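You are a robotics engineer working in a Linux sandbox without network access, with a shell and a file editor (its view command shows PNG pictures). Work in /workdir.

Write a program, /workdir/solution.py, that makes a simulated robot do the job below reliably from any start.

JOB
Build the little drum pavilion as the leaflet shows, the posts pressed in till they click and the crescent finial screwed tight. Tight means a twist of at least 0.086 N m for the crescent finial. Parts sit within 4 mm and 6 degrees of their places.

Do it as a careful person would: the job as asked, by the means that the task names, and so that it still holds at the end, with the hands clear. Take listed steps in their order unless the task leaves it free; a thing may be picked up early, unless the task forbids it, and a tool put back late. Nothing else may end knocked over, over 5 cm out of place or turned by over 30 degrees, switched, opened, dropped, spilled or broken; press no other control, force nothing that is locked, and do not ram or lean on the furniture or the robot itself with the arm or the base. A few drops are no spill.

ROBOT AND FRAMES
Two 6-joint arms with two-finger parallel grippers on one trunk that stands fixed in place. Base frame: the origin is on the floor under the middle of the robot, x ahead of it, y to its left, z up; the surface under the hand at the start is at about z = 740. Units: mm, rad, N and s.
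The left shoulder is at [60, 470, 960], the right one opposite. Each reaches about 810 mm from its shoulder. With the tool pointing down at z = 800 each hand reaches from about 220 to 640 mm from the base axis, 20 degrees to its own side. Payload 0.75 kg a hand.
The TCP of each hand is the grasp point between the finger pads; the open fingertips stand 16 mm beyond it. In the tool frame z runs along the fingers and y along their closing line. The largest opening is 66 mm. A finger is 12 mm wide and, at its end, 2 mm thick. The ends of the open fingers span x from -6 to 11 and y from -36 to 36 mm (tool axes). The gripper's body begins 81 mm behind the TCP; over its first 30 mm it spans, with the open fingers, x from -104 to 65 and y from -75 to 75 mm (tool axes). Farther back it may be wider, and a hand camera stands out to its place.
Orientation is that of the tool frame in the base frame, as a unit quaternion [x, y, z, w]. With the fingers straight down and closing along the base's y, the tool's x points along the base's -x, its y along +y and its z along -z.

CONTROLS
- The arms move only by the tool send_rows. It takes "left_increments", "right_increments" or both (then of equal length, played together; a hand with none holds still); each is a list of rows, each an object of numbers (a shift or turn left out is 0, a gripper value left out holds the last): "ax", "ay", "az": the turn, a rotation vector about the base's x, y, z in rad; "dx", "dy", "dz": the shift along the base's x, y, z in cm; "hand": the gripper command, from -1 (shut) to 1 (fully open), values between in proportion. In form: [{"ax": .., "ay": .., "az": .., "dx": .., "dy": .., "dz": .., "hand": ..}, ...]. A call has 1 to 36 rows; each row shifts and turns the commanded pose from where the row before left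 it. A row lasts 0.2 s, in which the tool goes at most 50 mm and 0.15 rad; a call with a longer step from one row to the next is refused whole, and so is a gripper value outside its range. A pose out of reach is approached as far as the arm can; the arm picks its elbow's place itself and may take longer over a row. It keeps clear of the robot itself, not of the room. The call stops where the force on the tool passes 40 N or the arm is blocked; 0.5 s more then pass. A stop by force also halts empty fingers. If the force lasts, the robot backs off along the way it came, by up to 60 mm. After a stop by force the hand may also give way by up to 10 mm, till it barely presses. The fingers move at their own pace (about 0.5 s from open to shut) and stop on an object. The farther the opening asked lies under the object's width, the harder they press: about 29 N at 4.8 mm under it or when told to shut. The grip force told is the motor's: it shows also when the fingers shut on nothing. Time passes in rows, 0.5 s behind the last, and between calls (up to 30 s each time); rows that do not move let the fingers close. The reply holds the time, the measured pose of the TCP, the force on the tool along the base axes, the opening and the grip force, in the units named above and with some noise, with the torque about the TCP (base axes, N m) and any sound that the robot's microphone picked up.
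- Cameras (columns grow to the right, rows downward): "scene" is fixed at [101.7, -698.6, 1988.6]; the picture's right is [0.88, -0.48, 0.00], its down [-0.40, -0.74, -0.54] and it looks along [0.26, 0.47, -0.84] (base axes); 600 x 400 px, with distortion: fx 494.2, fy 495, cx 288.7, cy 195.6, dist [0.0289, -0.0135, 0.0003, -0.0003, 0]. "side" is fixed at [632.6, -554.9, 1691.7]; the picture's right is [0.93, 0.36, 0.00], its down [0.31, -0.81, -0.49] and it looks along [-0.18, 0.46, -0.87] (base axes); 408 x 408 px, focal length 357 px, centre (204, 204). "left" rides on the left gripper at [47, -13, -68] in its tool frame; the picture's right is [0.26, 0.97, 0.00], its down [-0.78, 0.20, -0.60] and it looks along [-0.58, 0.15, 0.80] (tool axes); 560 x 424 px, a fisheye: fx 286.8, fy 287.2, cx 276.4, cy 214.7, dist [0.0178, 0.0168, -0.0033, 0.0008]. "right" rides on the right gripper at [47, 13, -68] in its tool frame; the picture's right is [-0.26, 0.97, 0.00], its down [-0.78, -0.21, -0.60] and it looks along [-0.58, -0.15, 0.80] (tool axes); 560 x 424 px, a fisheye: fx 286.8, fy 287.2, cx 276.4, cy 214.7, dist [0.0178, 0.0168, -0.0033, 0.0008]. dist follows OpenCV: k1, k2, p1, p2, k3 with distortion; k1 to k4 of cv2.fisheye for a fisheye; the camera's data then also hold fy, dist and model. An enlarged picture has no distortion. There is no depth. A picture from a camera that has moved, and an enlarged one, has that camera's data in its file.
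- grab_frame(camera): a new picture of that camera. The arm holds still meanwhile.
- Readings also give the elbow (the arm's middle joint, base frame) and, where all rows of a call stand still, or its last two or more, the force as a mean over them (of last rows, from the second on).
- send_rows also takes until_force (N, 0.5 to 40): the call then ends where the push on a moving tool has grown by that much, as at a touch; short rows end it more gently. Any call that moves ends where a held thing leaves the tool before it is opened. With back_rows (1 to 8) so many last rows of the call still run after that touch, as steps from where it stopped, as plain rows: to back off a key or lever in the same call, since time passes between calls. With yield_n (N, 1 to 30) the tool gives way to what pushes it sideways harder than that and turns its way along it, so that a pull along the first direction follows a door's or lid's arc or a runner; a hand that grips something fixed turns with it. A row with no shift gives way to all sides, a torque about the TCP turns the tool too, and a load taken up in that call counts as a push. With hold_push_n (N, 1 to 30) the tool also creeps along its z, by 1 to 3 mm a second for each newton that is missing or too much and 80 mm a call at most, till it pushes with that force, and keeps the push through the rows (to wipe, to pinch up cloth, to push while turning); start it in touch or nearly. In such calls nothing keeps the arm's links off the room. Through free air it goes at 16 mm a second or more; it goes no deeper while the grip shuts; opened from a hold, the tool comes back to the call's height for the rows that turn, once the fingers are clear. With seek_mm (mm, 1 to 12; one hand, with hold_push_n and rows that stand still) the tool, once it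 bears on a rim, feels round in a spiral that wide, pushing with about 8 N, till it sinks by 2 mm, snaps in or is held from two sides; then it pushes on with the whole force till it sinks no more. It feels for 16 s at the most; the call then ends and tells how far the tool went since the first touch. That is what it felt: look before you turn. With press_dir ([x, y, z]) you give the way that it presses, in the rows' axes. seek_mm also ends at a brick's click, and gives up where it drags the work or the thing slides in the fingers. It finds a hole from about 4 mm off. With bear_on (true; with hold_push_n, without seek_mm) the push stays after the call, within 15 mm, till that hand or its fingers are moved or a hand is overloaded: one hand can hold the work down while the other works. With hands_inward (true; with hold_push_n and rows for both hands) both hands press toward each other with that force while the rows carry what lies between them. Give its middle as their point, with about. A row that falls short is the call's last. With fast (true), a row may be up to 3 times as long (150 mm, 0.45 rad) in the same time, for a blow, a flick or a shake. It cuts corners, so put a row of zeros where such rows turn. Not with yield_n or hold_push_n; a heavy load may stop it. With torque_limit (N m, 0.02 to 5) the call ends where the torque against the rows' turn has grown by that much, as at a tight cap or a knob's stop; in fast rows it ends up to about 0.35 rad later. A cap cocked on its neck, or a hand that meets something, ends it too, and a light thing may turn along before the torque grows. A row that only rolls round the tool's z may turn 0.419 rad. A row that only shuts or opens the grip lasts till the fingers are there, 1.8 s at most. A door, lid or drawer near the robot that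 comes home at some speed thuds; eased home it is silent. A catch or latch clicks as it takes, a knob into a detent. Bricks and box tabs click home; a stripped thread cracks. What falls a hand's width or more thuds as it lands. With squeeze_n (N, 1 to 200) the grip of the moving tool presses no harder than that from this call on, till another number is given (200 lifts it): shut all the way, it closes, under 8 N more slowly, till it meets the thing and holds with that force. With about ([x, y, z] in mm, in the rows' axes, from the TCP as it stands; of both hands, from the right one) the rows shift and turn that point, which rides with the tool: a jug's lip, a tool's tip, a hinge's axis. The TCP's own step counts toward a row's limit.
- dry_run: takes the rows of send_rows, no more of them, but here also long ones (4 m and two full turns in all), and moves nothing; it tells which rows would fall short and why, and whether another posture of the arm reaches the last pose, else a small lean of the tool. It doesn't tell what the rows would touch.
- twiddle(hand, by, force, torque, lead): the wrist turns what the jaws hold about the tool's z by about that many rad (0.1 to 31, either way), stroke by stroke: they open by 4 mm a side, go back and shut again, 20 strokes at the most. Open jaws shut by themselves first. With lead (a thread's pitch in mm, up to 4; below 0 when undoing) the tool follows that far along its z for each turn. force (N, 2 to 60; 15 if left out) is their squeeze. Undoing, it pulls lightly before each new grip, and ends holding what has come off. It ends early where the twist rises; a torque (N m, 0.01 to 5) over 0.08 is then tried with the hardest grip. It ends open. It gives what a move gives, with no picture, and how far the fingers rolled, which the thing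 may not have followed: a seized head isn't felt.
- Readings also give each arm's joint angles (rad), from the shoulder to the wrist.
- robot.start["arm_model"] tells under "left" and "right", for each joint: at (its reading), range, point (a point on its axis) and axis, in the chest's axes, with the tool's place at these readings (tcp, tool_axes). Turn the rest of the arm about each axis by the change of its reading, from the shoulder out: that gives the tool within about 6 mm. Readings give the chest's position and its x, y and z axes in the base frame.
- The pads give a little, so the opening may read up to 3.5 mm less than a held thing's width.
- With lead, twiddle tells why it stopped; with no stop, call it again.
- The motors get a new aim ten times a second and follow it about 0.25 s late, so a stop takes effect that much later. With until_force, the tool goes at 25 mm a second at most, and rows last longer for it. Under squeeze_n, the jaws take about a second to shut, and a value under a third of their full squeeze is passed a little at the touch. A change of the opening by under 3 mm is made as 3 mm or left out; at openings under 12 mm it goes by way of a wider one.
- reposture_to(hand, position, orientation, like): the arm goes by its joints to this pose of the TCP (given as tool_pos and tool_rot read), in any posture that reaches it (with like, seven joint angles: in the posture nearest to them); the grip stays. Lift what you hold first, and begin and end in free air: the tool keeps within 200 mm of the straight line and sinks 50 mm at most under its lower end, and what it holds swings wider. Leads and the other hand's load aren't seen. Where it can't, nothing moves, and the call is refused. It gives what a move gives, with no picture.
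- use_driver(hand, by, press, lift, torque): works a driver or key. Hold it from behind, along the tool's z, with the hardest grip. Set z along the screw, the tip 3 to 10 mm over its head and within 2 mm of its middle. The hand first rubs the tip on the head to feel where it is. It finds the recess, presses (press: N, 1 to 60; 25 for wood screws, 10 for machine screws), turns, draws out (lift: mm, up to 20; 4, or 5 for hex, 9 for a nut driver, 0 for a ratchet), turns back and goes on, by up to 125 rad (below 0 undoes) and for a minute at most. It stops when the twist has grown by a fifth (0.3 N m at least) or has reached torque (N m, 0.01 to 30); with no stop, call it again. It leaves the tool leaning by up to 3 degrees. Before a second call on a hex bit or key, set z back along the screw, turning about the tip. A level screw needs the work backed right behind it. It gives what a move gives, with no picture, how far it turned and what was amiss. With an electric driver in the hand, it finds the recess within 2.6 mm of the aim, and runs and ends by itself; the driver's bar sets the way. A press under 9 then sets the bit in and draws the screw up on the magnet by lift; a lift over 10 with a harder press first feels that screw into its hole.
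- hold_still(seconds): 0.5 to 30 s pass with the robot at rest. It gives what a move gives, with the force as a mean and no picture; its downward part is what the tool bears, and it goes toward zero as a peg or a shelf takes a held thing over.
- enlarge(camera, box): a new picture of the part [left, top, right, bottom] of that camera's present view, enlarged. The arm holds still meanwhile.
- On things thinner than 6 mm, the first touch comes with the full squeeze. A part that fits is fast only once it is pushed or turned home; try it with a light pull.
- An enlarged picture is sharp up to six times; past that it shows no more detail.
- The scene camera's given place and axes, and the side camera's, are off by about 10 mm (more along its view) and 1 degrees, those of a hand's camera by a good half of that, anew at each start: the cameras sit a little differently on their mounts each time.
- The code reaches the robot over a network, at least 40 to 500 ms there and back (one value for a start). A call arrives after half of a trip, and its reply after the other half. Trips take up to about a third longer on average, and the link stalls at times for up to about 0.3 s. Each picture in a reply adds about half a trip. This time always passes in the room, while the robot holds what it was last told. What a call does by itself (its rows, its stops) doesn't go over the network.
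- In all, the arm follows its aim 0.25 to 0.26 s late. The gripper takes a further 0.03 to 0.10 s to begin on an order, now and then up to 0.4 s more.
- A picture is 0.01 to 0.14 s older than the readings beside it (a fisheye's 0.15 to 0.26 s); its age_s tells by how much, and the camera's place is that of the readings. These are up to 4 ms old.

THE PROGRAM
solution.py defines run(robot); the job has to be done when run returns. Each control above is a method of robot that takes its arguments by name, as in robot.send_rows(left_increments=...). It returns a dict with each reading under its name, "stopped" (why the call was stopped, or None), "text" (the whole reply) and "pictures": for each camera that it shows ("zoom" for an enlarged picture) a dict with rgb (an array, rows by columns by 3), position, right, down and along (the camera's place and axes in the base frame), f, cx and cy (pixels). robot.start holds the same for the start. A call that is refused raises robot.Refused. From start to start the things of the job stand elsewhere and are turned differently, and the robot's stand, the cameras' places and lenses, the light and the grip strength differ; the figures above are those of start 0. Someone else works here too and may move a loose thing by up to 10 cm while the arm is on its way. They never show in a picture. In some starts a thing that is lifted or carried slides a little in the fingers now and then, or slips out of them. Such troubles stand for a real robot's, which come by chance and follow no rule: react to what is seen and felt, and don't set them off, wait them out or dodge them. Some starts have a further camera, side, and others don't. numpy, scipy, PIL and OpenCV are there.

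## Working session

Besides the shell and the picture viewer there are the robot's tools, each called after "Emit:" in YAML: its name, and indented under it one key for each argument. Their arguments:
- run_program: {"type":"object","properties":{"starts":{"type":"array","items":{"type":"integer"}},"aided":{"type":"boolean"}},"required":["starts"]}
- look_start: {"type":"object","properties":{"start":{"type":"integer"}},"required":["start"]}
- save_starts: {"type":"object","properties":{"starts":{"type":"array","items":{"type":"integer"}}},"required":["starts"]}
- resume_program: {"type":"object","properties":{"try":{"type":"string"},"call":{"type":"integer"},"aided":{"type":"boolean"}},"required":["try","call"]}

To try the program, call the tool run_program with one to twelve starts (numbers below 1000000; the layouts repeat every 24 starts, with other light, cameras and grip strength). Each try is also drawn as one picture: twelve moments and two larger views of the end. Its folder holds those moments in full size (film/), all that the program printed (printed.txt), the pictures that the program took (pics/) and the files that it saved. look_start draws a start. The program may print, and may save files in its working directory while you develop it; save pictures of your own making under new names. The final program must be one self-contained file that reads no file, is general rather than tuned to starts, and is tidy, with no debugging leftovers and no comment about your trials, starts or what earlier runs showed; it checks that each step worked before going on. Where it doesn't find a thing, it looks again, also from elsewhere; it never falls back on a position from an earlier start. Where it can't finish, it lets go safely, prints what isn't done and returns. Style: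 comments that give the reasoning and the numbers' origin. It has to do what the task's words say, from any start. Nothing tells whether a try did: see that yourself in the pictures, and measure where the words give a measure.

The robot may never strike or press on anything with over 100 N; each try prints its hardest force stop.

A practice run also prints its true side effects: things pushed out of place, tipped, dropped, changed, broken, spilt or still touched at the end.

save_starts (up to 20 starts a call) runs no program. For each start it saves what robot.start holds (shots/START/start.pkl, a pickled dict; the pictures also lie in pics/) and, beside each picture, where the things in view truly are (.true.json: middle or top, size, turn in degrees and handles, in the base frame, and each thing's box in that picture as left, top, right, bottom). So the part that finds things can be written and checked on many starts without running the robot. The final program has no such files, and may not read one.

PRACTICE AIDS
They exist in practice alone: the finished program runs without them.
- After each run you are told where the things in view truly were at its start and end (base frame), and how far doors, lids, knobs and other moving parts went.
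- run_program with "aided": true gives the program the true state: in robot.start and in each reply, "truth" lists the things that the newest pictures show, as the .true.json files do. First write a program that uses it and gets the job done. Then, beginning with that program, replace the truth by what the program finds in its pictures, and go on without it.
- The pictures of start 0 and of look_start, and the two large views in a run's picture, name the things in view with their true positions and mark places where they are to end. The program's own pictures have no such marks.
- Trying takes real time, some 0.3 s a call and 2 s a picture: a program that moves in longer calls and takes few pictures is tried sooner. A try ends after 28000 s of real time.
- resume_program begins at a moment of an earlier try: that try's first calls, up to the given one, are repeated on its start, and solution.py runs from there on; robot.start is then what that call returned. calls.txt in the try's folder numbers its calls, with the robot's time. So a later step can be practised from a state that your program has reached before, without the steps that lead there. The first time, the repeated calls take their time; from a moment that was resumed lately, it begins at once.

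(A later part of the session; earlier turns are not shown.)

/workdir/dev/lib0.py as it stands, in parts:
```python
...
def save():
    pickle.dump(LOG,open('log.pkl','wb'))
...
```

```bash
cd /workdir; d=$(ls -d runs/*/ | tail -1); ls $d; grep -v ' pic ' $d/printed.txt | sed 's/  */ /g; s/ M \[[^]]*\]//; s/left//' | cut -c1-220
```

```text
calls.txt
film
film.png
log.pkl
pics
printed.txt
solution.py
1 go  t2.1 pos [397.7 110.6 903.3] err [-2.3 0.6 3.3] [-0.47 0.43 0.2 ] F [0.2, -0.5, 2.2] q [0.812, 0.38, 0.0, 1.602, 0.014, 0.899, -0.012] o 66.0 0.0 rt1.6
2 zero  t3.0 pos [397.7 110.5 902.9] err [-2.3 0.5 2.9] [-0.47 0.43 0.2 ] F [-0.7, -0.7, 3.0] q [0.812, 0.38, 0.0, 1.602, 0.016, 0.897, -0.012] o 66.0 0.1 rt0.6
3 zero  t4.0 pos [397.9 110.5 902.9] err [-2.1 0.5 2.9] [-0.47 0.43 0.2 ] F [-0.2, -0.6, 1.9] q [0.812, 0.382, 0.0, 1.602, 0.016, 0.897, -0.012] o 66.0 0.1 rt0.7
4 zero  t4.9 pos [397.8 110.6 902.7] err [-2.2 0.6 2.7] [-0.47 0.43 0.2 ] F [0.8, 0.3, 1.5] q [0.812, 0.382, 0.0, 1.602, 0.016, 0.897, -0.012] o 66.0 0.1 rt0.7
5 dx1  t5.9 pos [397.7 110.7 901.9] err [-3.3 0.7 1.9] [-0.36 0.63 0.08] F [-2.7, 2.3, 1.2] q [0.812, 0.384, 0.0, 1.602, 0.016, 0.897, -0.014] o 66.0 0.0 rt0.8
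6 dx1  t6.8 pos [398.6 111.8 900.7] err [-3.4 1.8 0.7] [-0.22 0.71 0.24] F [-3.7, 3.8, 0.4] q [0.808, 0.386, 0.0, 1.602, 0.016, 0.897, -0.016] o 66.0 0.1 rt1.9
7 dx1  t7.8 pos [398.7 111.5 900. ] err [-4.3 1.5 0. ] [-0.22 0.71 0.24] F [-4.8, 4.2, -0.6] q [0.808, 0.389, 0.0, 1.6, 0.017, 0.897, -0.017] o 66.0 0.0 rt0.8
8 dx1  t8.9 pos [401. 111.6 899.3] err [-3. 1.6 -0.7] [-0.21 0.69 0.09] F [-4.1, 3.4, -0.2] q [0.805, 0.393, 0.0, 1.595, 0.017, 0.899, -0.023] o 66.0 0.0 rt0.7
9 dx1  t9.9 pos [402. 112. 899.4] err [-3. 2. -0.6] [-0.16 0.65 -0.37] F [-4.6, 4.3, 0.3] q [0.803, 0.394, 0.0, 1.593, 0.019, 0.899, -0.035] o 66.0 0.2 rt0.6
10 dx1  t10.8 pos [402.4 112. 899.3] err [-3.6 2. -0.7] [-0.16 0.65 -0.37] F [-3.4, 4.6, -0.4] q [0.801, 0.396, 0.0, 1.592, 0.019, 0.901, -0.035] o 66.0 0.0 rt0.6
11 dx-1  t11.8 pos [402.6 111.8 899.4] err [-2.4 1.8 -0.6] [-0.16 0.65 -0.37] F [-2.0, 3.2, 0.7] q [0.801, 0.396, 0.0, 1.59, 0.021, 0.901, -0.035] o 66.0 0.0 rt0.6
12 dx-1  t12.7 pos [402.6 111.8 899.4] err [-1.4 1.8 -0.6] [-0.16 0.65 -0.37] F [-2.3, 1.8, -0.1] q [0.801, 0.396, 0.0, 1.59, 0.021, 0.901, -0.035] o 66.0 0.0 rt1.4
13 dx-1  t13.7 pos [402.6 111.8 899.3] err [-0.4 1.8 -0.7] [-0.12 0.75 -0.38] F [-0.7, 0.2, 0.7] q [0.801, 0.396, 0.0, 1.59, 0.021, 0.901, -0.035] o 66.0 0.0 rt0.8
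14 dx-1  t14.6 pos [402.1 111.6 899. ] err [ 0.1 1.6 -1. ] [-0.03 0.71 -0.26] F [2.7, -2.3, 1.2] q [0.803, 0.396, 0.0, 1.592, 0.021, 0.901, -0.033] o 66.0 0.1 rt0.8
15 dx-1  t15.6 pos [401.3 111.6 898.1] err [ 0.3 1.6 -1.9] [-0.03 0.71 -0.26] F [2.2, -2.3, 1.3] q [0.803, 0.396, 0.0, 1.593, 0.021, 0.899, -0.031] o 66.0 0.2 rt0.6
16 dx-1  t16.5 pos [400.1 111.9 897.2] err [ 0.1 1.9 -2.8] [-0.04 0.97 -0.28] F [2.2, -1.9, 1.2] q [0.805, 0.396, 0.0, 1.597, 0.021, 0.897, -0.03] o 66.0 0.1 rt0.6
17 dy1  t17.5 pos [399.3 112.6 895.8] err [-0.7 1.6 -4.2] [ 0.11 1.03 -0.28] F [2.6, -3.3, 0.0] q [0.805, 0.396, 0.0, 1.6, 0.021, 0.897, -0.03] o 66.0 0.1 rt0.8
18 dy1  t18.4 pos [399.1 112.8 895.6] err [-0.9 0.8 -4.4] [ 0.11 1.03 -0.28] F [3.2, -4.1, 0.1] q [0.805, 0.396, 0.0, 1.602, 0.021, 0.897, -0.03] o 66.0 0.0 rt1.5
19 dy1  t19.3 pos [398.3 113.7 894.4] err [-1.7 0.7 -5.6] [ 0.32 1.18 -0.38] F [2.5, -3.6, -0.4] q [0.805, 0.396, 0.0, 1.607, 0.021, 0.895, -0.031] o 66.0 0.1 rt0.7
20 dy1  t20.3 pos [397.3 114.8 892.5] err [-2.7 0.8 -7.5] [ 0.36 1.29 -0.38] F [4.9, -5.4, -1.0] q [0.805, 0.396, 0.0, 1.613, 0.021, 0.894, -0.031] o 66.0 0.1 rt0.6
21 dy1  t21.2 pos [397.8 116.2 891.9] err [-2.2 1.2 -8.1] [ 0.62 1.32 -0.32] F [5.4, -5.0, -0.8] q [0.803, 0.396, 0.0, 1.616, 0.021, 0.892, -0.035] o 66.0 0.1 rt0.6
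22 dy1  t22.2 pos [397.8 116.3 892. ] err [-2.2 0.3 -8. ] [ 0.62 1.32 -0.32] F [4.8, -4.6, -1.0] q [0.803, 0.394, 0.0, 1.616, 0.021, 0.892, -0.035] o 66.0 0.0 rt0.6
23 dy-1  t23.1 pos [397.8 116.4 892. ] err [-2.2 1.4 -8. ] [ 0.62 1.32 -0.32] F [4.2, -3.6, -0.4] q [0.803, 0.394, 0.0, 1.616, 0.021, 0.892, -0.035] o 66.0 0.0 rt0.7
24 dy-1  t24.1 pos [397.8 116.4 892.1] err [-2.2 2.4 -7.9] [ 0.62 1.32 -0.32] F [1.5, -1.8, -1.6] q [0.803, 0.394, 0.0, 1.616, 0.021, 0.892, -0.035] o 66.0 0.0 rt1.2
25 dy-1  t25.0 pos [397.8 116.4 892.3] err [-2.2 3.4 -7.7] [ 0.62 1.32 -0.32] F [-0.3, 1.1, -1.1] q [0.803, 0.394, 0.0, 1.616, 0.021, 0.892, -0.035] o 66.0 0.0 rt0.8
26 dy-1  t26.0 pos [397.5 116. 892.7] err [-2.5 4. -7.3] [ 0.35 1.31 -0.23] F [-0.3, 0.3, -1.9] q [0.803, 0.394, 0.0, 1.616, 0.021, 0.892, -0.031] o 66.0 0.0 rt0.8
27 dy-1  t26.9 pos [397.4 115.8 893. ] err [-2.6 4.8 -7. ] [ 0.35 1.31 -0.23] F [-1.4, 0.6, -2.3] q [0.803, 0.394, 0.0, 1.616, 0.021, 0.892, -0.031] o 66.0 0.0 rt0.7
28 dy-1  t27.9 pos [398.2 114. 894.9] err [-1.8 4. -5.1] [ 0.26 1.1 -0.22] F [-2.3, 2.5, -1.7] q [0.805, 0.394, 0.0, 1.609, 0.021, 0.894, -0.03] o 66.0 0.0 rt0.6
29 dz1  t28.8 pos [398. 113.5 895.2] err [-2. 3.5 -5.8] [ 0.26 1.1 -0.22] F [-1.1, 1.5, -0.9] q [0.806, 0.394, 0.0, 1.607, 0.021, 0.895, -0.028] o 66.0 0.1 rt0.6
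30 dz1  t29.7 pos [397.7 113.8 895.2] err [-2.3 3.8 -6.8] [ 0.31 1.2 -0.23] F [-1.8, 1.9, -2.1] q [0.806, 0.394, 0.0, 1.607, 0.021, 0.897, -0.028] o 66.0 0.0 rt1.3
31 dz1  t30.7 pos [397.4 114. 895.4] err [-2.6 4. -7.6] [ 0.31 1.2 -0.23] F [-1.5, 1.4, -2.3] q [0.806, 0.394, 0.0, 1.607, 0.021, 0.901, -0.028] o 66.0 0.0 rt0.6
32 dz1  t31.6 pos [398. 113.4 896.7] err [-2. 3.4 -7.3] [ 0.31 1.2 -0.23] F [-1.2, 1.8, -1.8] q [0.806, 0.393, 0.0, 1.602, 0.021, 0.904, -0.028] o 66.0 0.0 rt0.6
33 dz1  t32.6 pos [397.8 113.6 896.8] err [-2.2 3.6 -8.2] [ 0.46 1.26 -0.22] F [-1.5, 1.0, -3.1] q [0.806, 0.393, 0.0, 1.602, 0.021, 0.908, -0.028] o 66.0 0.1 rt0.6
34 dz1  t33.5 pos [397.9 113.5 897.1] err [-2.1 3.5 -8.9] [ 0.46 1.26 -0.22] F [-1.3, 0.5, -2.7] q [0.806, 0.393, 0.0, 1.6, 0.021, 0.908, -0.028] o 66.0 0.1 rt0.6
35 dz-1  t34.5 pos [397.9 113.4 897.1] err [-2.1 3.4 -7.9] [ 0.35 1.31 -0.23] F [-1.2, 1.4, -2.0] q [0.806, 0.393, 0.0, 1.6, 0.021, 0.908, -0.028] o 66.0 0.1 rt0.7
36 dz-1  t35.4 pos [398.3 113.1 897.9] err [-1.7 3.1 -6.1] [ 0.31 1.2 -0.23] F [0.1, 0.0, -0.9] q [0.806, 0.393, 0.0, 1.599, 0.021, 0.908, -0.028] o 66.0 0.1 rt1.4
37 dz-1  t36.4 pos [398.3 113. 898.1] err [-1.7 3. -4.9] [ 0.31 1.2 -0.23] F [-0.4, -0.6, -0.6] q [0.806, 0.393, 0.0, 1.599, 0.021, 0.908, -0.028] o 66.0 0.1 rt0.6
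38 dz-1  t37.3 pos [398.5 112.8 898.3] err [-1.5 2.8 -3.7] [ 0.31 1.2 -0.23] F [-0.1, 0.2, 0.1] q [0.806, 0.393, 0.0, 1.599, 0.021, 0.906, -0.028] o 66.0 0.1 rt0.6
39 dz-1  t38.2 pos [398.8 112.1 898.4] err [-1.2 2.1 -2.6] [ 0.06 0.92 -0.27] F [0.0, 0.7, 0.7] q [0.806, 0.393, 0.0, 1.599, 0.019, 0.902, -0.028] o 66.0 0.0 rt0.7
40 dz-1  t39.2 pos [399. 111.8 898.5] err [-1. 1.8 -1.5] [-0.09 0.86 -0.28] F [0.0, -0.7, 0.5] q [0.806, 0.393, 0.0, 1.599, 0.019, 0.901, -0.028] o 66.0 0.0 rt0.7
41 az1  t40.1 pos [399.3 112. 898.5] err [-0.7 2. -1.5] [-0.04 0.88 -0.22] F [-0.7, 1.3, 0.0] q [0.806, 0.393, 0.0, 1.599, 0.017, 0.899, -0.016] o 66.0 0.1 rt0.8
42 az1  t41.1 pos [399.4 112.5 898.4] err [-0.6 2.5 -1.6] [ 0.01 0.88 -0.28] F [-0.6, 0.9, 1.0] q [0.806, 0.393, 0.0, 1.599, 0.014, 0.901, -0.005] o 66.0 0.1 rt1.3
43 az1  t42.0 pos [399.1 111.9 898.5] err [-0.9 1.9 -1.5] [-0.05 0.94 -0.24] F [-0.4, 0.9, -0.8] q [0.81, 0.393, 0.0, 1.599, 0.01, 0.901, 0.01] o 66.0 0.0 rt0.8
44 az1  t43.0 pos [399.8 111.7 897.7] err [-0.2 1.7 -2.3] [-0.18 0.78 -0.29] F [0.6, -2.0, 0.4] q [0.81, 0.393, 0.0, 1.602, 0.007, 0.892, 0.023] o 66.0 0.1 rt0.6
45 az-1  t44.0 pos [398.7 112.7 897.5] err [-1.3 2.7 -2.5] [0.14 0.88 0.04] F [-1.7, 0.9, -1.4] q [0.81, 0.393, 0.0, 1.602, 0.007, 0.899, 0.016] o 66.0 0.1 rt0.5
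46 az-1  t44.9 pos [398.9 112.4 897.6] err [-1.1 2.4 -2.4] [0.07 0.89 0.24] F [1.1, -1.1, 0.2] q [0.81, 0.393, 0.0, 1.602, 0.007, 0.897, 0.01] o 66.0 0.2 rt0.5
47 az-1  t46.0 pos [397.4 111.4 897.4] err [-2.6 1.4 -2.6] [-0.11 1.29 -0.22] F [-0.2, 0.1, -0.1] q [0.808, 0.393, 0.0, 1.602, 0.023, 0.899, -0.016] o 66.0 0.0 rt0.6
48 az-1  t46.9 pos [398.1 110.8 897.6] err [-1.9 0.8 -2.4] [-0.31 0.96 -0.2 ] F [1.1, -1.7, 0.8] q [0.808, 0.393, 0.0, 1.602, 0.023, 0.895, -0.028] o 66.0 0.2 rt1.4
49 go  t48.3 pos [418.9 57.8 914.6] err [-1.9 2.6 -1.6] [-0.45 0.69 -0.03] F [-5.4, 5.8, -1.4] q [0.85, 0.752, 0.0, 0.899, 0.014, 1.494, 0.028] o 66.0 0.0 rt1.1
refused -21.0 is not a number from 0 to 424
51 go  t50.8 pos [429.6 66.8 914.8] err [-2.3 -0.6 -1.4] [0.04 1.38 0.24] F [-4.1, 4.5, -1.0] q [0.822, 0.768, 0.0, 0.871, 0.017, 1.522, -0.695] o 66.0 0.0 rt1.6
refused -23.0 is not a number from 0 to 424
53 go  t54.6 pos [419.3 40.2 914.3] err [-0.7 1.4 -1.9] [-0.21 0.24 0.12] F [-4.9, 6.9, -0.6] q [0.873, 0.822, 0.0, 0.771, 0.007, 1.548, 0.75] o 66.0 0.0 rt2.2
refused -24.0 is not a number from 0 to 424
55 go  t57.3 pos [376.6 101.7 885.2] err [-2.3 1.5 -7.7] [ 0.94 1.19 -0. ] F [4.4, -4.5, -1.8] q [0.866, 0.321, 0.0, 1.803, -0.023, 0.609, 0.061] o 66.0 0.0 rt1.9
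refused -11.0 is not a number from 0 to 424
57 go  t61.3 pos [450.6 69.4 914.1] err [-1.6 1.2 -2.1] [1.03 1.76 0.43] F [-6.5, 7.4, -1.4] q [0.794, 0.859, 0.0, 0.702, 0.01, 1.613, -1.59] o 66.0 0.0 rt2.1
refused -24.0 is not a number from 0 to 424
59 go  t65.2 pos [449.9 68.1 903.3] err [ -2.3 -0.1 -12.9] [ 0.42 1.82 -0.54] F [6.3, -6.7, 0.5] q [0.794, 0.855, 0.0, 0.745, 0.017, 1.569, -0.035] o 66.0 0.0 rt2.9
60 go  t68.6 pos [434. 23.6 917. ] err [ 0.2 -0.2 0.8] [ 0.27 -0.38 -0.08] F [-0.1, -0.6, 2.2] q [0.876, 1.016, 0.0, 0.389, -0.009, 1.735, 1.623] o 66.0 0.0 rt3.4
refused -29.0 is not a number from 0 to 424
62 go  t73.5 pos [433. 117.9 888.9] err [ -0. -0.1 -10.8] [ 0.62 2.07 -0.37] F [6.2, -4.1, -1.8] q [0.644, 0.511, 0.0, 1.454, 0.34, 1.026, -1.082] o 66.0 0.1 rt3.6
refused -13.0 is not a number from 0 to 424
64 go  t77.6 pos [368.2 37.6 898.7] err [-2.8 1.6 -1. ] [ 0.29 -0.04 -0.3 ] F [-1.7, 2.4, 1.1] q [1.065, 0.564, 0.0, 1.332, -0.344, 1.1, 1.192] o 66.0 0.1 rt2.8
refused -24.0 is not a number from 0 to 424
66 go  t80.0 pos [413.2 21.4 943.2] err [-40.4 11.7 -41. ] [ -8.5 -18.65 22.4 ] F [-1.3, 3.1, 0.6] q [0.923, 1.047, 0.0, 0.239, -0.061, 1.888, 0.492] o 66.0 0.1 rt1.9
refused -41.0 is not a number from 0 to 424
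68 go  t83.3 pos [413.4 22.9 927.7] err [-40.2 13.2 -56.5] [-15.08 10.19 24.09] F [6.3, -8.9, -0.4] q [0.803, 0.724, 0.0, 0.939, 0.293, 1.356, -0.862] o 66.0 0.0 rt2.4
69 go  t86.5 pos [389.4 107.7 889.3] err [-44.4 12.7 -51.6] [ 2.77 25.52 19.35] F [5.8, -6.6, -1.2] q [0.742, 0.522, 0.0, 1.412, 0.243, 1.185, -2.403] o 66.0 0.1 rt2.6
refused -118.0 is not a number from 0 to 424
71 go  t92.0 pos [378.3 71.2 874.1] err [-42.5 16. -42.1] [-13.98 -12.38 23.4 ] F [-3.1, 4.3, -0.5] q [0.934, 0.45, 0.0, 1.607, -0.129, 0.778, 0.602] o 66.0 0.1 rt3.7
refused -1.0 is not a number from 0 to 424
73 go  t95.0 pos [ 389.1 211.2 1049.4] err [-40.9 11.2 -50.6] [-12.21 -13.24 23.02] F [0.6, -0.4, -3.2] q [0.742, -0.084, 0.0, 1.778, -0.188, 1.007, 0.7] o 66.0 0.1 rt1.8
81 hand  t98.6 pos [ 389. 211.4 1050.7] err [-41. 11.4 -49.3] [-12.32 -13.21 23. ] F [0.7, -1.6, -1.6] q [0.742, -0.086, 0.0, 1.777, -0.188, 1.009, 0.7] o 66.0 0.2 rt0.7
83 hand  t100.1 pos [ 389.1 211.5 1051. ] err [-40.9 11.5 -49. ] [-12.41 -13.07 23.11] F [1.7, -1.6, -0.9] q [0.74, -0.087, 0.0, 1.777, -0.185, 1.009, 0.698] o 50.2 0.1 rt0.8
85 hand  t101.5 pos [ 389.9 211.9 1051.4] err [-40.1 11.9 -48.6] [-12.36 -13.32 23.12] F [2.3, -2.3, -0.7] q [0.74, -0.087, 0.0, 1.777, -0.19, 1.009, 0.698] o 33.0 0.1 rt0.8
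87 hand  t103.1 pos [ 389.7 211.8 1051.6] err [-40.3 11.8 -48.4] [-12.47 -13.29 23.11] F [3.2, -2.3, -0.1] q [0.74, -0.087, 0.0, 1.775, -0.188, 1.009, 0.698] o 15.8 0.1 rt0.8
89 hand  t104.6 pos [ 388.9 212. 1052.4] err [-41.1 12. -47.6] [-12.31 -13.1 23.24] F [-0.3, 0.4, -3.0] q [0.74, -0.089, 0.0, 1.773, -0.187, 1.014, 0.7] o 0.0 23.6 rt0.8
```

```bash
cd /workdir && cat > dev/mont.py <<'E'
import sys
from PIL import Image, ImageDraw
def mont(fs,out,cols=3,scale=1.0,labels=None):
    ims=[Image.open(f).convert('RGB') if isinstance(f,str) else Image.fromarray(f) for f in fs]
    if scale!=1: ims=[i.resize((int(i.width*scale),int(i.height*scale)),Image.LANCZOS) for i in ims]
    w=max(i.width for i in ims); h=max(i.height for i in ims)
    cols=min(cols,len(ims))
    M=Image.new('RGB',(w*cols,h*((len(ims)+cols-1)//cols)))
    for i,im in enumerate(ims):
        lab=labels[i] if labels else (fs[i].split('/')[-1] if isinstance(fs[i],str) else str(i))
        dr=ImageDraw.Draw(im); dr.rectangle([0,0,6*len(lab)+4,12],fill=(0,0,0)); dr.text((2,0),lab,fill=(255,255,0))
        M.paste(im,((i%cols)*w,(i//cols)*h))
    M.save(out)
if __name__=='__main__':
    mont(sys.argv[4:],sys.argv[1],int(sys.argv[2]),float(sys.argv[3]))
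E
ls runs/003_start2/pics/*.png | xargs -n1 basename | tr '\n' ' '; python3 dev/mont.py tmp/a.png 3 1 runs/003_start2/pics/*zoom.png;  python3 dev/mont.py tmp/b.png 3 1 $(ls runs/003_start2/pics/*left.png | sed -n '2p;5p;14p;16p;17p;18p')
```

```text
000_left.png 000_right.png 000_scene.png 000_side.png 058_left.png 060_left.png 063_left.png 066_left.png 068_left.png 072_left.png 075_left.png 077_left.png 080_left.png 084_left.png 087_left.png 089_left.png 090_zoom.png 091_zoom.png 092_zoom.png 093_zoom.png 094_zoom.png 096_zoom.png 098_left.png 100_left.png 102_left.png 105_left.png 107_left.png 
```

View /workdir/tmp/a.png

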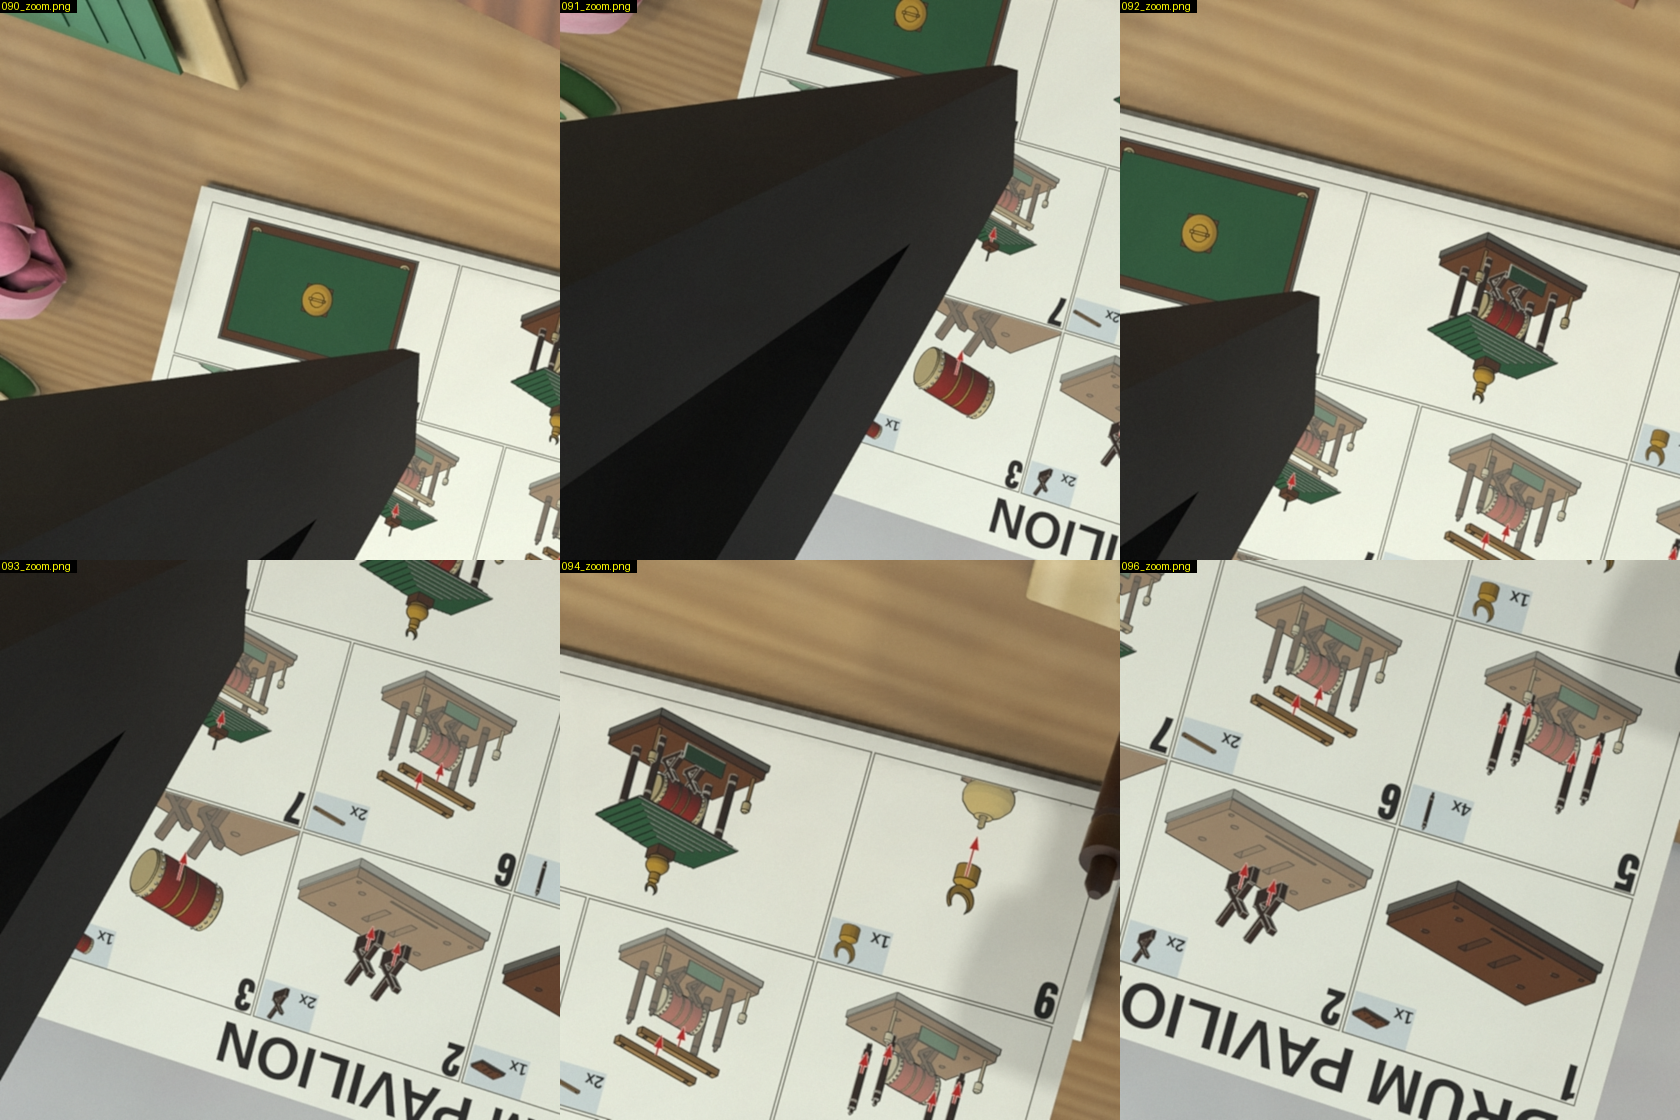

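View /workdir/tmp/b.png

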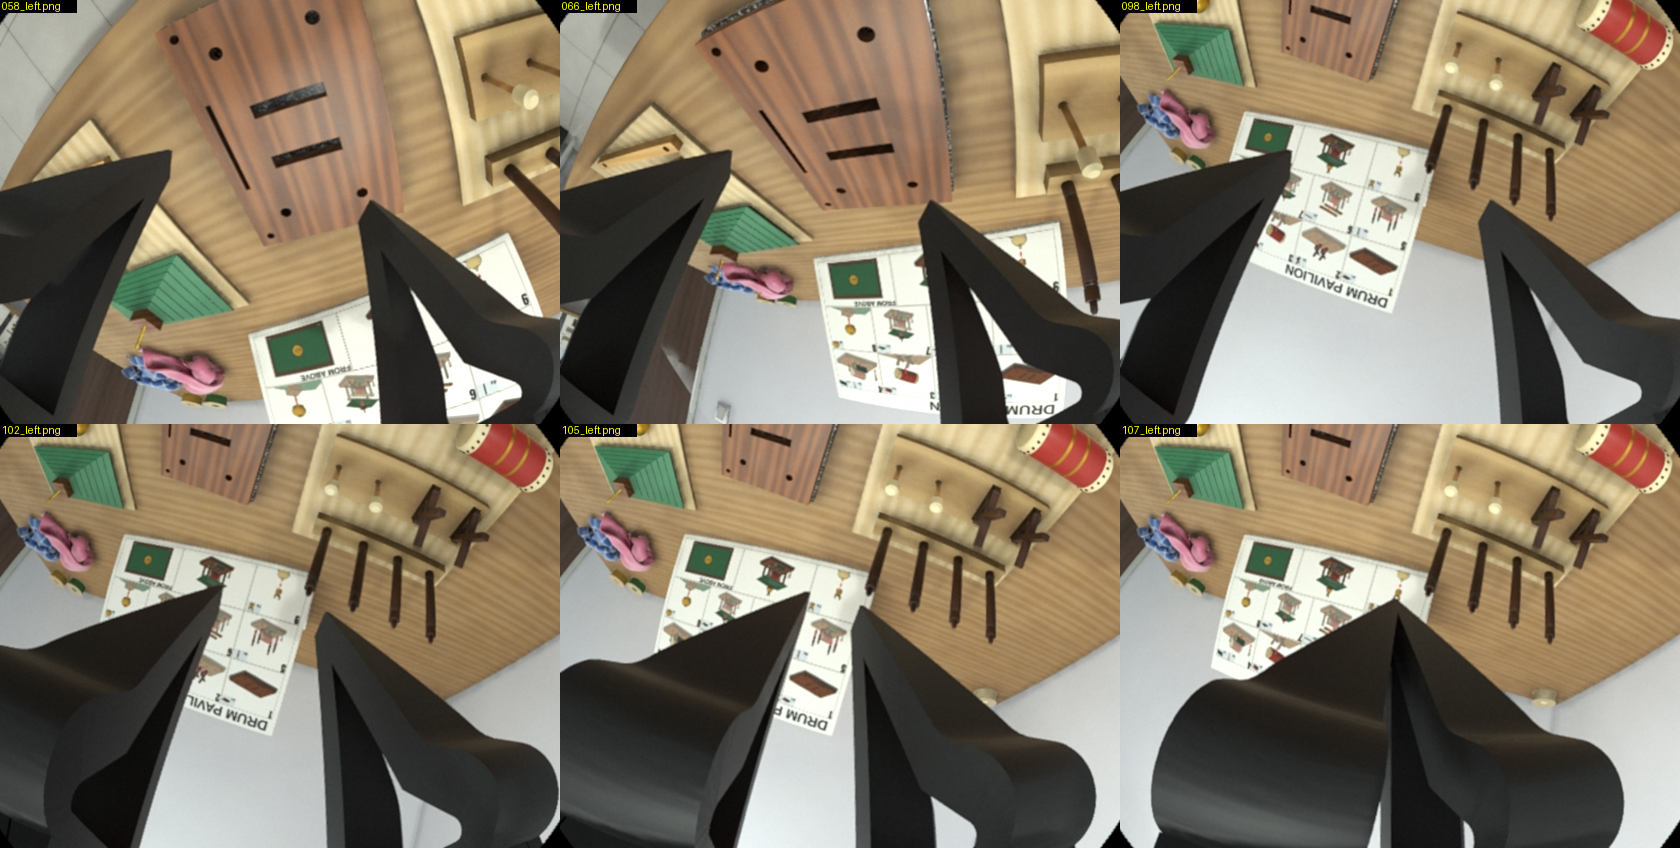

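```bash
cd /workdir && cat > dev/m1.py <<'E'
import json,numpy as np,cv2
c=json.load(open('runs/002_start1/pics/006_zoom.json'))
def hit(u,v,z):
    d=np.array(c['along'])+np.array(c['right'])*(u-c['cx'])/c['f']+np.array(c['down'])*(v-c['cy'])/c['f']
    p=np.array(c['position']); return p+d*(z-p[2])/d[2]
pts=dict(c1=(97,170),c2=(396,95),c3=(496,201),c4=(173,304),h1=(166,185.5),h2=(373,131.5),h3=(422,186),h4=(206.5,246),b1=(185,277.5),b2=(470.5,196.5),
 s1=(236,174),s2=(252,170),s3=(286,215.5),s4=(269,220.5),t1=(301,157),t2=(316,153),t3=(352,197),t4=(337,202),p1=(271,250),p2=(389,216),p3=(392,220),p4=(274,254))
P={k:hit(*v,766)[:2] for k,v in pts.items()}
o=np.mean([P['h%d'%i] for i in(1,2,3,4)],0); u=P['h2']-P['h1']+P['h3']-P['h4']; u/=np.linalg.norm(u); R=np.array([u,[-u[1],u[0]]])
print(o,u)
for k in P: print(k,np.round(R@(P[k]-o),1),end='; ')
E
python3 dev/m1.py
```

```text
[524.33817684  82.5136292 ] [0.98882658 0.14907046]
c1 [-109.5   71.9]; c2 [110.9  70.9]; c3 [109.7 -70.7]; c4 [-113.7  -79.7]; h1 [-74.8  35.8]; h2 [75.1 35.7]; h3 [ 74.8 -35.7]; h4 [-75.1 -35.8]; b1 [-98.3 -59.3]; b2 [ 97.4 -59.4]; s1 [-28.8  28.5]; s2 [-17.5  28.3]; s3 [-18.  -27.6]; s4 [-29.8 -27.9]; t1 [17.9 28.4]; t2 [29.  28.5]; t3 [ 28.5 -27.4]; t4 [ 17.4 -28.2]; p1 [-40.9 -56.5]; p2 [ 40.5 -56. ]; p3 [ 40.3 -60.6]; p4 [-40.9 -61. ]; 
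```

```bash
cd /workdir && cat > dev/geo.py <<'E'
import numpy as np, cv2, pickle, json, glob
from scipy.spatial.transform import Rotation
from scipy.optimize import least_squares
np.set_printoptions(suppress=True,linewidth=200,precision=2)
DEG=np.pi/180
def frame(turn=(0,0,0),shift=(0,0,0)):
    T=np.eye(4); T[:3,:3]=cv2.Rodrigues(np.array(turn,float))[0]; T[:3,3]=shift; return T
def six(T): return np.r_[Rotation.from_matrix(T[:3,:3]).as_rotvec(),T[:3,3]]
def F6(x): return frame(x[:3],x[3:6])
def sixd(T): x=six(T); x[:3]/=DEG; return x
inv=np.linalg.inv
def ap(T,X): return np.asarray(X)@T[:3,:3].T+T[:3,3]
def camT(p):
    T=np.eye(4); T[:3,:3]=Rotation.from_matrix(np.array([p['right'],p['down'],p['along']]).T).as_matrix(); T[:3,3]=p['position']; return T
def project(p,X):
    x,y,z=X[...,0],X[...,1],X[...,2]
    if p.get('model')=='fisheye':
        r=np.hypot(x,y)+1e-9; th=np.arctan2(r,z); k=p['dist']; s=th*(1+k[0]*th**2+k[1]*th**4+k[2]*th**6+k[3]*th**8)/r
        a,b=x*s,y*s
    else:
        a,b=x/z,y/z
        if p.get('model')=='radial':
            k=p['dist']; r2=a*a+b*b; s=1+k[0]*r2+k[1]*r2**2+k[4]*r2**3
            a,b=a*s+2*k[2]*a*b+k[3]*(r2+2*a*a),b*s+k[2]*(r2+2*b*b)+2*k[3]*a*b
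    return np.stack([p['cx']+p['f']*a,p['cy']+p.get('fy',p['f'])*b],-1)
def toolT(r,h):
    T=np.eye(4); T[:3,:3]=Rotation.from_quat(r[h+'_tool_rot']).as_matrix(); T[:3,3]=r[h+'_tool_pos']; return T
def joints(r,h): return np.delete(np.array(r[h+'_joint angles']),2)
def fk(h,q,all=False):
    s=1 if h=='left' else -1
    Ts=[]
    T=frame((0,0,-s*q[0]),(60,470*s,960)); Ts.append(T)
    T=T@frame((0,q[1],0)); Ts.append(T)
    T=T@frame((0,q[2]-np.pi/2,0),(59.55,0,300)); Ts.append(T)
    T=T@frame((-s*q[3],0,0),(200,0,0)); Ts.append(T)
    T=T@frame((0,q[4],0),(100,0,0)); Ts.append(T)
    T=T@frame((-s*q[5],0,0),(199.75,0,0))@frame((0,np.pi/2,0)); Ts.append(T)
    return Ts if all else T
E
cat > dev/a1.py <<'E'
import sys; sys.path.insert(0,'dev')
from geo import *
for s in(0,3):
  st=pickle.load(open(f'shots/{s}/start.pkl','rb'))
  for h in('left','right'):
    m=st['arm_model'][h]; T=fk(h,np.delete(m['at'],2)); print(T[:3,3]-m['tcp'],np.abs(T[:3,:3].T-m['tool_axes']).max(), sixd(inv(T)@toolT(st,h)),sixd(inv(toolT(st,h))@camT(st['pictures'][h])))
L=pickle.load(open('runs/003_start2/log.pkl','rb'))
H=np.array([[75,36,0],[-75,36,0],[75,-36,0],[-75,-36,0],[98,-60,0],[-98,-60,0],[23,0,0],[-23,0,0],[0,-59,0.]])
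B=frame((0,0,-11*DEG),(443,46,766))
out=[]
for e in L:
    if e[0]=='pic' and e[3]['tag']=='cal':
        p=e[3]; C=camT(p); g=p['rgb'][...,0]
        bg=cv2.medianBlur(g,51); m=((g<0.55*bg)&(bg>90)).astype(np.uint8)
        m=cv2.morphologyEx(m,cv2.MORPH_CLOSE,np.ones((3,3)))
        n,lab,stt,cen=cv2.connectedComponentsWithStats(m); cen=cen[1:][stt[1:,4]>8]
        uv=project(p,ap(inv(C)@B,H))
        best=None
        rng=np.random.default_rng(0)
        for k in range(6000):
            x=rng.normal(size=6)*[.05,.05,.05,5,5,5]
            u=project(p,ap(inv(C@F6(x))@B,H)); dd=np.linalg.norm(u[:,None]-cen,axis=2)
            sc=np.minimum(dd.min(1),12).sum()
            if best is None or sc<best[0]: best=(sc,x,dd.argmin(1),dd.min(1)<12)
        _,x,idx,ok=best
        r=least_squares(lambda x:(project(p,ap(inv(C@F6(x))@B,H))-cen[idx])[ok].ravel(),x,loss='soft_l1',f_scale=.5)
        Ct=C@F6(r.x); T=toolT(e[2],'left'); Tt=Ct@inv(C)@T
        print(ok.sum(),'%.2f'%r.fun.std(),'q',joints(e[2],'left'),'world rot',six(Tt@inv(T))[:3]/DEG,'dp',Tt[:3,3]-T[:3,3],'tool',sixd(inv(T)@Tt))
E
python3 dev/a1.py
```

```text
[ -0.08  -0.02 959.98] 0.0009314338372303967 [ 0.06 -0.01 -0.07 -0.08  0.22  0.09] [-31.22 -24.01  72.46  47.45 -13.49 -67.19]
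[ -0.06   0.   960.01] 0.0008878419580407044 [ 0.01 -0.    0.02 -0.26 -0.    0.  ] [-25.73 -33.44 100.8   48.34  12.57 -68.57]
[ -0.08  -0.06 959.99] 0.0008215662366504687 [-0.07 -0.02 -0.02  0.12  0.26 -0.  ] [-31.19 -24.02  72.32  47.71 -13.26 -66.95]
[ -0.07  -0.03 959.98] 0.0008558621562409783 [ 0.01 -0.06 -0.01 -0.17 -0.07 -0.12] [-25.76 -33.34 100.83  48.01  12.72 -68.61]
9 1.50 q [0.85 0.75 0.9  0.01 1.49 0.03] world rot [-3.43 -0.28  0.88] dp [-4.5  -3.14 -3.87] tool [ 2.14 -2.71 -0.84  0.76 -5.38  3.94]
9 1.22 q [ 0.82  0.77  0.87  0.02  1.52 -0.69] world rot [-3.03 -0.6   0.96] dp [-2.25 -4.59 -3.98] tool [-0.42 -3.08 -0.88 -4.47 -2.41  4.03]
8 2.73 q [0.87 0.82 0.77 0.01 1.55 0.75] world rot [-4.37  1.25  0.93] dp [-2.56 -2.48 -1.59] tool [ 4.5   0.72 -0.92  2.24 -2.76  1.61]
8 1.95 q [ 0.87  0.32  1.8  -0.02  0.61  0.06] world rot [-2.91 -0.68  1.51] dp [-2.4  -4.94 -0.3 ] tool [ 0.77 -2.59 -1.97 -1.69 -5.13  1.09]
9 0.64 q [ 0.79  0.86  0.7   0.01  1.61 -1.59] world rot [-2.68 -1.03  0.79] dp [-1.52 -7.63 -3.96] tool [-2.66 -1.12 -0.72 -6.31  4.63  3.87]
8 1.62 q [ 0.88  1.02  0.39 -0.01  1.74  1.62] world rot [-3.85 -0.8   0.51] dp [-8.66 -6.67 -2.4 ] tool [ 3.36  2.03 -0.54 10.9   1.02  2.31]
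9 1.37 q [ 0.64  0.51  1.45  0.34  1.03 -1.08] world rot [-2.15 -1.72  2.3 ] dp [ 0.24 -4.42 -1.38] tool [-2.37 -2.22 -1.52 -3.72  0.32  2.76]
8 1.10 q [ 1.06  0.56  1.33 -0.34  1.1   1.19] world rot [-3.21  1.15  0.44] dp [-7.98 -6.2  -1.89] tool [ 2.87  1.13 -1.51  8.1  -6.25 -0.97]
7 1.05 q [ 0.92  1.05  0.24 -0.06  1.89  0.49] world rot [-4.7  -1.69  0.08] dp [-3.9  -9.13  3.91] tool [ 3.63 -3.43 -0.31 -0.09 -9.65 -4.57]
5 0.63 q [ 0.74  0.52  1.41  0.24  1.19 -2.4 ] world rot [-0.48 -1.35  1.54] dp [  0.89 -14.6    3.04] tool [-0.79  1.54 -1.19 -0.63 14.92 -0.38]
9 1.78 q [ 0.93  0.45  1.61 -0.13  0.78  0.6 ] world rot [-3.19 -0.17  1.11] dp [-5.11 -5.84 -2.02] tool [ 2.39 -1.53 -1.84  2.96 -7.25  1.72]
```

```bash
cd /workdir && cat >> dev/geo.py <<'E'
LO=np.array([-3.054,-1.815,.035,-3.054,-1.832,-3.054]); HI=np.array([3.054,1.2217,3.106,3.054,2.199,3.054])
def ik(h,T):
    s=1 if h=='left' else -1
    w=T[:3,3]-199.75*T[:3,2]-(60,470*s,960); r=np.hypot(w[0],w[1]); d=np.linalg.norm(w)
    a,b,off=np.hypot(59.55,300),300,np.arctan2(59.55,300)
    if d>a+b-1: return None
    q=np.zeros(6); q[0]=-s*np.arctan2(w[1],w[0])
    q[1]=np.arctan2(r,w[2])-np.arccos((a*a+d*d-b*b)/(2*a*d))-off
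    q[2]=np.pi-np.arccos((a*a+b*b-d*d)/(2*a*b))+off
    M=fk(h,q,True)[2][:3,:3].T@T[:3,:3]@frame((0,-np.pi/2,0))[:3,:3]
    q[4]=np.arccos(np.clip(M[0,0],-1,1)); q[3]=-s*np.arctan2(M[1,0],-M[2,0]); q[5]=-s*np.arctan2(M[0,1],M[0,2])
    return q if (q>LO).all() and (q<HI).all() else None
def aimT(p,head,tilt,roll=0): return frame((0,0,head*DEG),p)@frame((0,np.pi-tilt*DEG,0))@frame((0,0,roll*DEG))
E
cat > dev/lib1.py <<'E'
import time
LOG=[]
class Dev:
    def __init__(s,robot):
        s.robot=robot; s.r=robot.start
        s.q={h:ik(h,toolT(s.r,h)) for h in('left','right')}
        LOG.append(('start',None,dict(robot.start),None)); s.n=0
    def path(s,h,qs,tag='',hand=None,**k):
        rows=[]; A=fk(h,s.q[h])
        for q in qs:
            B=fk(h,q); rows.append(dict(zip(('dx','dy','dz','ax','ay','az'),map(float,[*(B[:3,3]-A[:3,3])/10,*six(B@inv(A))[:3]])))); A=B
            if hand is not None: rows[-1]['hand']=hand
        for i in range(0,len(rows),36):
            s.r=s.robot.send_rows(**{h+'_increments':rows[i:i+36]},**k); s.n+=1
        s.q[h]=np.array(qs[-1]); LOG.append((tag,h,dict(s.r),s.q[h]))
        T=toolT(s.r,h)
        print(s.n,tag,h,'t%.1f'%s.r['clock'],T[:3,3],'err',T[:3,3]-A[:3,3],'F',s.r[h+'_force'],'M',s.r[h+'_moment'],'o',s.r[h+'_opening'],s.r[h+'_gripper_force'],s.r['stopped'] or '',[l for l in s.r['text'].split('\n') if not l.startswith(('left','right','chest','clock'))])
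    def go(s,h,T,tag='go',line=False,step=35,**k):
        q=ik(h,T)
        if q is None: print('no ik',tag); return False
        A=fk(h,s.q[h]); n=int(max(np.abs(q-s.q[h]).sum()/.14,np.linalg.norm(T[:3,3]-A[:3,3])/step))+1
        if line:
            w=six(T@inv(A))[:3]; qs=[]
            for t in np.arange(1,n+1)/n:
                B=frame(w*t)@A; B[:3,3]=A[:3,3]*(1-t)+t*T[:3,3]; qs.append(ik(h,B))
        else:
            n=int(n*1.3)+1
            qs=[s.q[h]+(q-s.q[h])*t for t in np.arange(1,n+1)/n]
        s.path(h,qs,tag,**k); return True
    def hand(s,h,mm,**k): s.path(h,[s.q[h]],'hand',hand=mm/33-1,**k)
    def pic(s,cam,box=None,tag=''):
        r=s.robot.enlarge(camera=cam,box=[float(x) for x in box]) if box is not None else s.robot.grab_frame(camera=cam); s.n+=1
        p=list(r['pictures'].values())[0]
        LOG.append(('pic',cam,dict(s.r),dict(p,box=box,tag=tag,truth=r.get('truth'),n=s.n,cmd=dict(s.q))))
        return p
    def zoom(s,cam,p,X,half,tag=''):
        u,v=project(p,ap(inv(camT(p)),np.array(X,float))); H,W=p['rgb'].shape[:2]; half=int(min(half,H/2))
        u=int(np.clip(u,half,W-half)); v=int(np.clip(v,half,H-half))
        return s.pic(cam,[u-half,v-half,u+half,v+half],tag)
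    def things(s):
        out={}
        for t in s.robot.start['truth']: out.setdefault(t['name'].split()[-1],[]).append(t)
        return out
def run(robot):
    try: main(Dev(robot))
    finally: pickle.dump(LOG,open('log.pkl','wb'))
def heading(h,p): return np.arctan2(p[1]-(470 if h=='left' else -470),p[0]-60)/DEG
def viewpose(h,X,dh,tilt,roll,dist,zmin=850):
    sg=1 if h=='left' else -1
    T=aimT((0,0,0),heading(h,X)+dh,tilt,roll)
    look=T[:3,:3]@np.array([-.35,.12*sg,.93])
    while True:
        T[:3,3]=X-look*dist-T[:3,:3]@np.array([47,-13*sg,-68])
        if T[2,3]>=zmin: return T,dist
        dist+=5
E
cat > dev/e2.py <<'E'
def main(d):
    t0=time.time()
    th=d.things(); C=lambda n,i=0:np.array(th[n][i]['centre'])
    park={'left':aimT((280,400,1050),-20,0),'right':aimT((280,-400,1050),20,0)}
    d.go('right',park['right'])
    def view(h,n,i,dh,tilt,roll,dist,size,zmin=850):
        X=C(n,i); T,dist=viewpose(h,X,dh,tilt,roll,dist,zmin)
        if d.go(h,T,n):
            p=d.pic(h,tag=n)
            if size: d.zoom(h,p,X,287*size/dist+22,n)
    for h in('left','right'):
        for a in[(0,0,0,260),(0,15,0,200),(0,35,0,220),(-40,30,0,220),(40,30,0,220),(0,10,90,240),(0,10,-90,240),(0,10,160,260),(0,5,0,400)]:
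            view(h,'base',0,*a,125,900 if abs(a[2])>0 or a[1]==0 else 870)
        if h=='left':
            view(h,'post',1,0,25,0,260,75,940)
            view(h,'post',1,0,50,0,190,70,880)
            view(h,'cradle',1,-40,40,0,150,45,870)
            view(h,'cradle',1,30,30,0,150,45,870)
            view(h,'beater',1,0,45,0,150,40,860)
            view(h,'plaque',0,20,35,0,150,45,850)
            view(h,'drum',0,0,0,0,170,55,870)
            view(h,'drum',0,-30,25,0,170,55,870)
            view(h,'cradle',1,0,0,0,400,170,940)
            for roll in(0,90,-90):
                X=np.array([330,60,1000]); d.go(h,aimT(X,-60,0,roll))
                for cam in('scene','side'): d.zoom(cam,d.robot.start['pictures'][cam],X+[0,0,90],85,'hand')
                if roll==0: d.go('right',aimT((250,-220,1120),60,50))
                p=d.pic('right',tag='hand'); d.zoom('right',p,X+[0,0,90],130,'hand'); d.zoom('right',p,X+[0,0,30],65,'hand')
            d.go('right',park['right'])
        else:
            view(h,'roof',0,0,0,0,330,150,900)
            view(h,'roof',0,0,45,0,200,110,870)
            view(h,'dome',0,0,20,0,150,22,850)
            view(h,'dome',0,0,50,0,150,22,840)
            view(h,'finial',0,0,50,0,150,20,840)
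            view(h,'finial',0,-50,45,0,150,20,850)
            view(h,'finial',0,0,5,0,150,20,850)
            view(h,'beam',1,0,0,0,200,100,850)
            view(h,'beam',1,30,30,0,200,100,850)
        d.go(h,aimT((450,0,1020),heading(h,(450,0))*.4,45))
        for o in(66,40,20,0):
            d.hand(h,o); d.pic(h,tag='fing'); d.pic(h,[150,100,410,360],'fing')
        d.go(h,park[h],hand=1)
    print('real',time.time()-t0)
E
cat dev/geo.py dev/lib1.py dev/e2.py > solution.py; python3 -c "
exec(open('solution.py').read())
for h in('left','right'):
  q=np.array([.3,.5,1.2,.4,1.1,-.7]); print(ik(h,fk(h,q)))
print(aimT((0,0,0),0,30))"
```

```text
[ 0.3  0.5  1.2  0.4  1.1 -0.7]
[ 0.3  0.5  1.2  0.4  1.1 -0.7]
[[-0.87  0.    0.5   0.  ]
 [ 0.    1.    0.    0.  ]
 [-0.5   0.   -0.87  0.  ]
 [ 0.    0.    0.    1.  ]]
```

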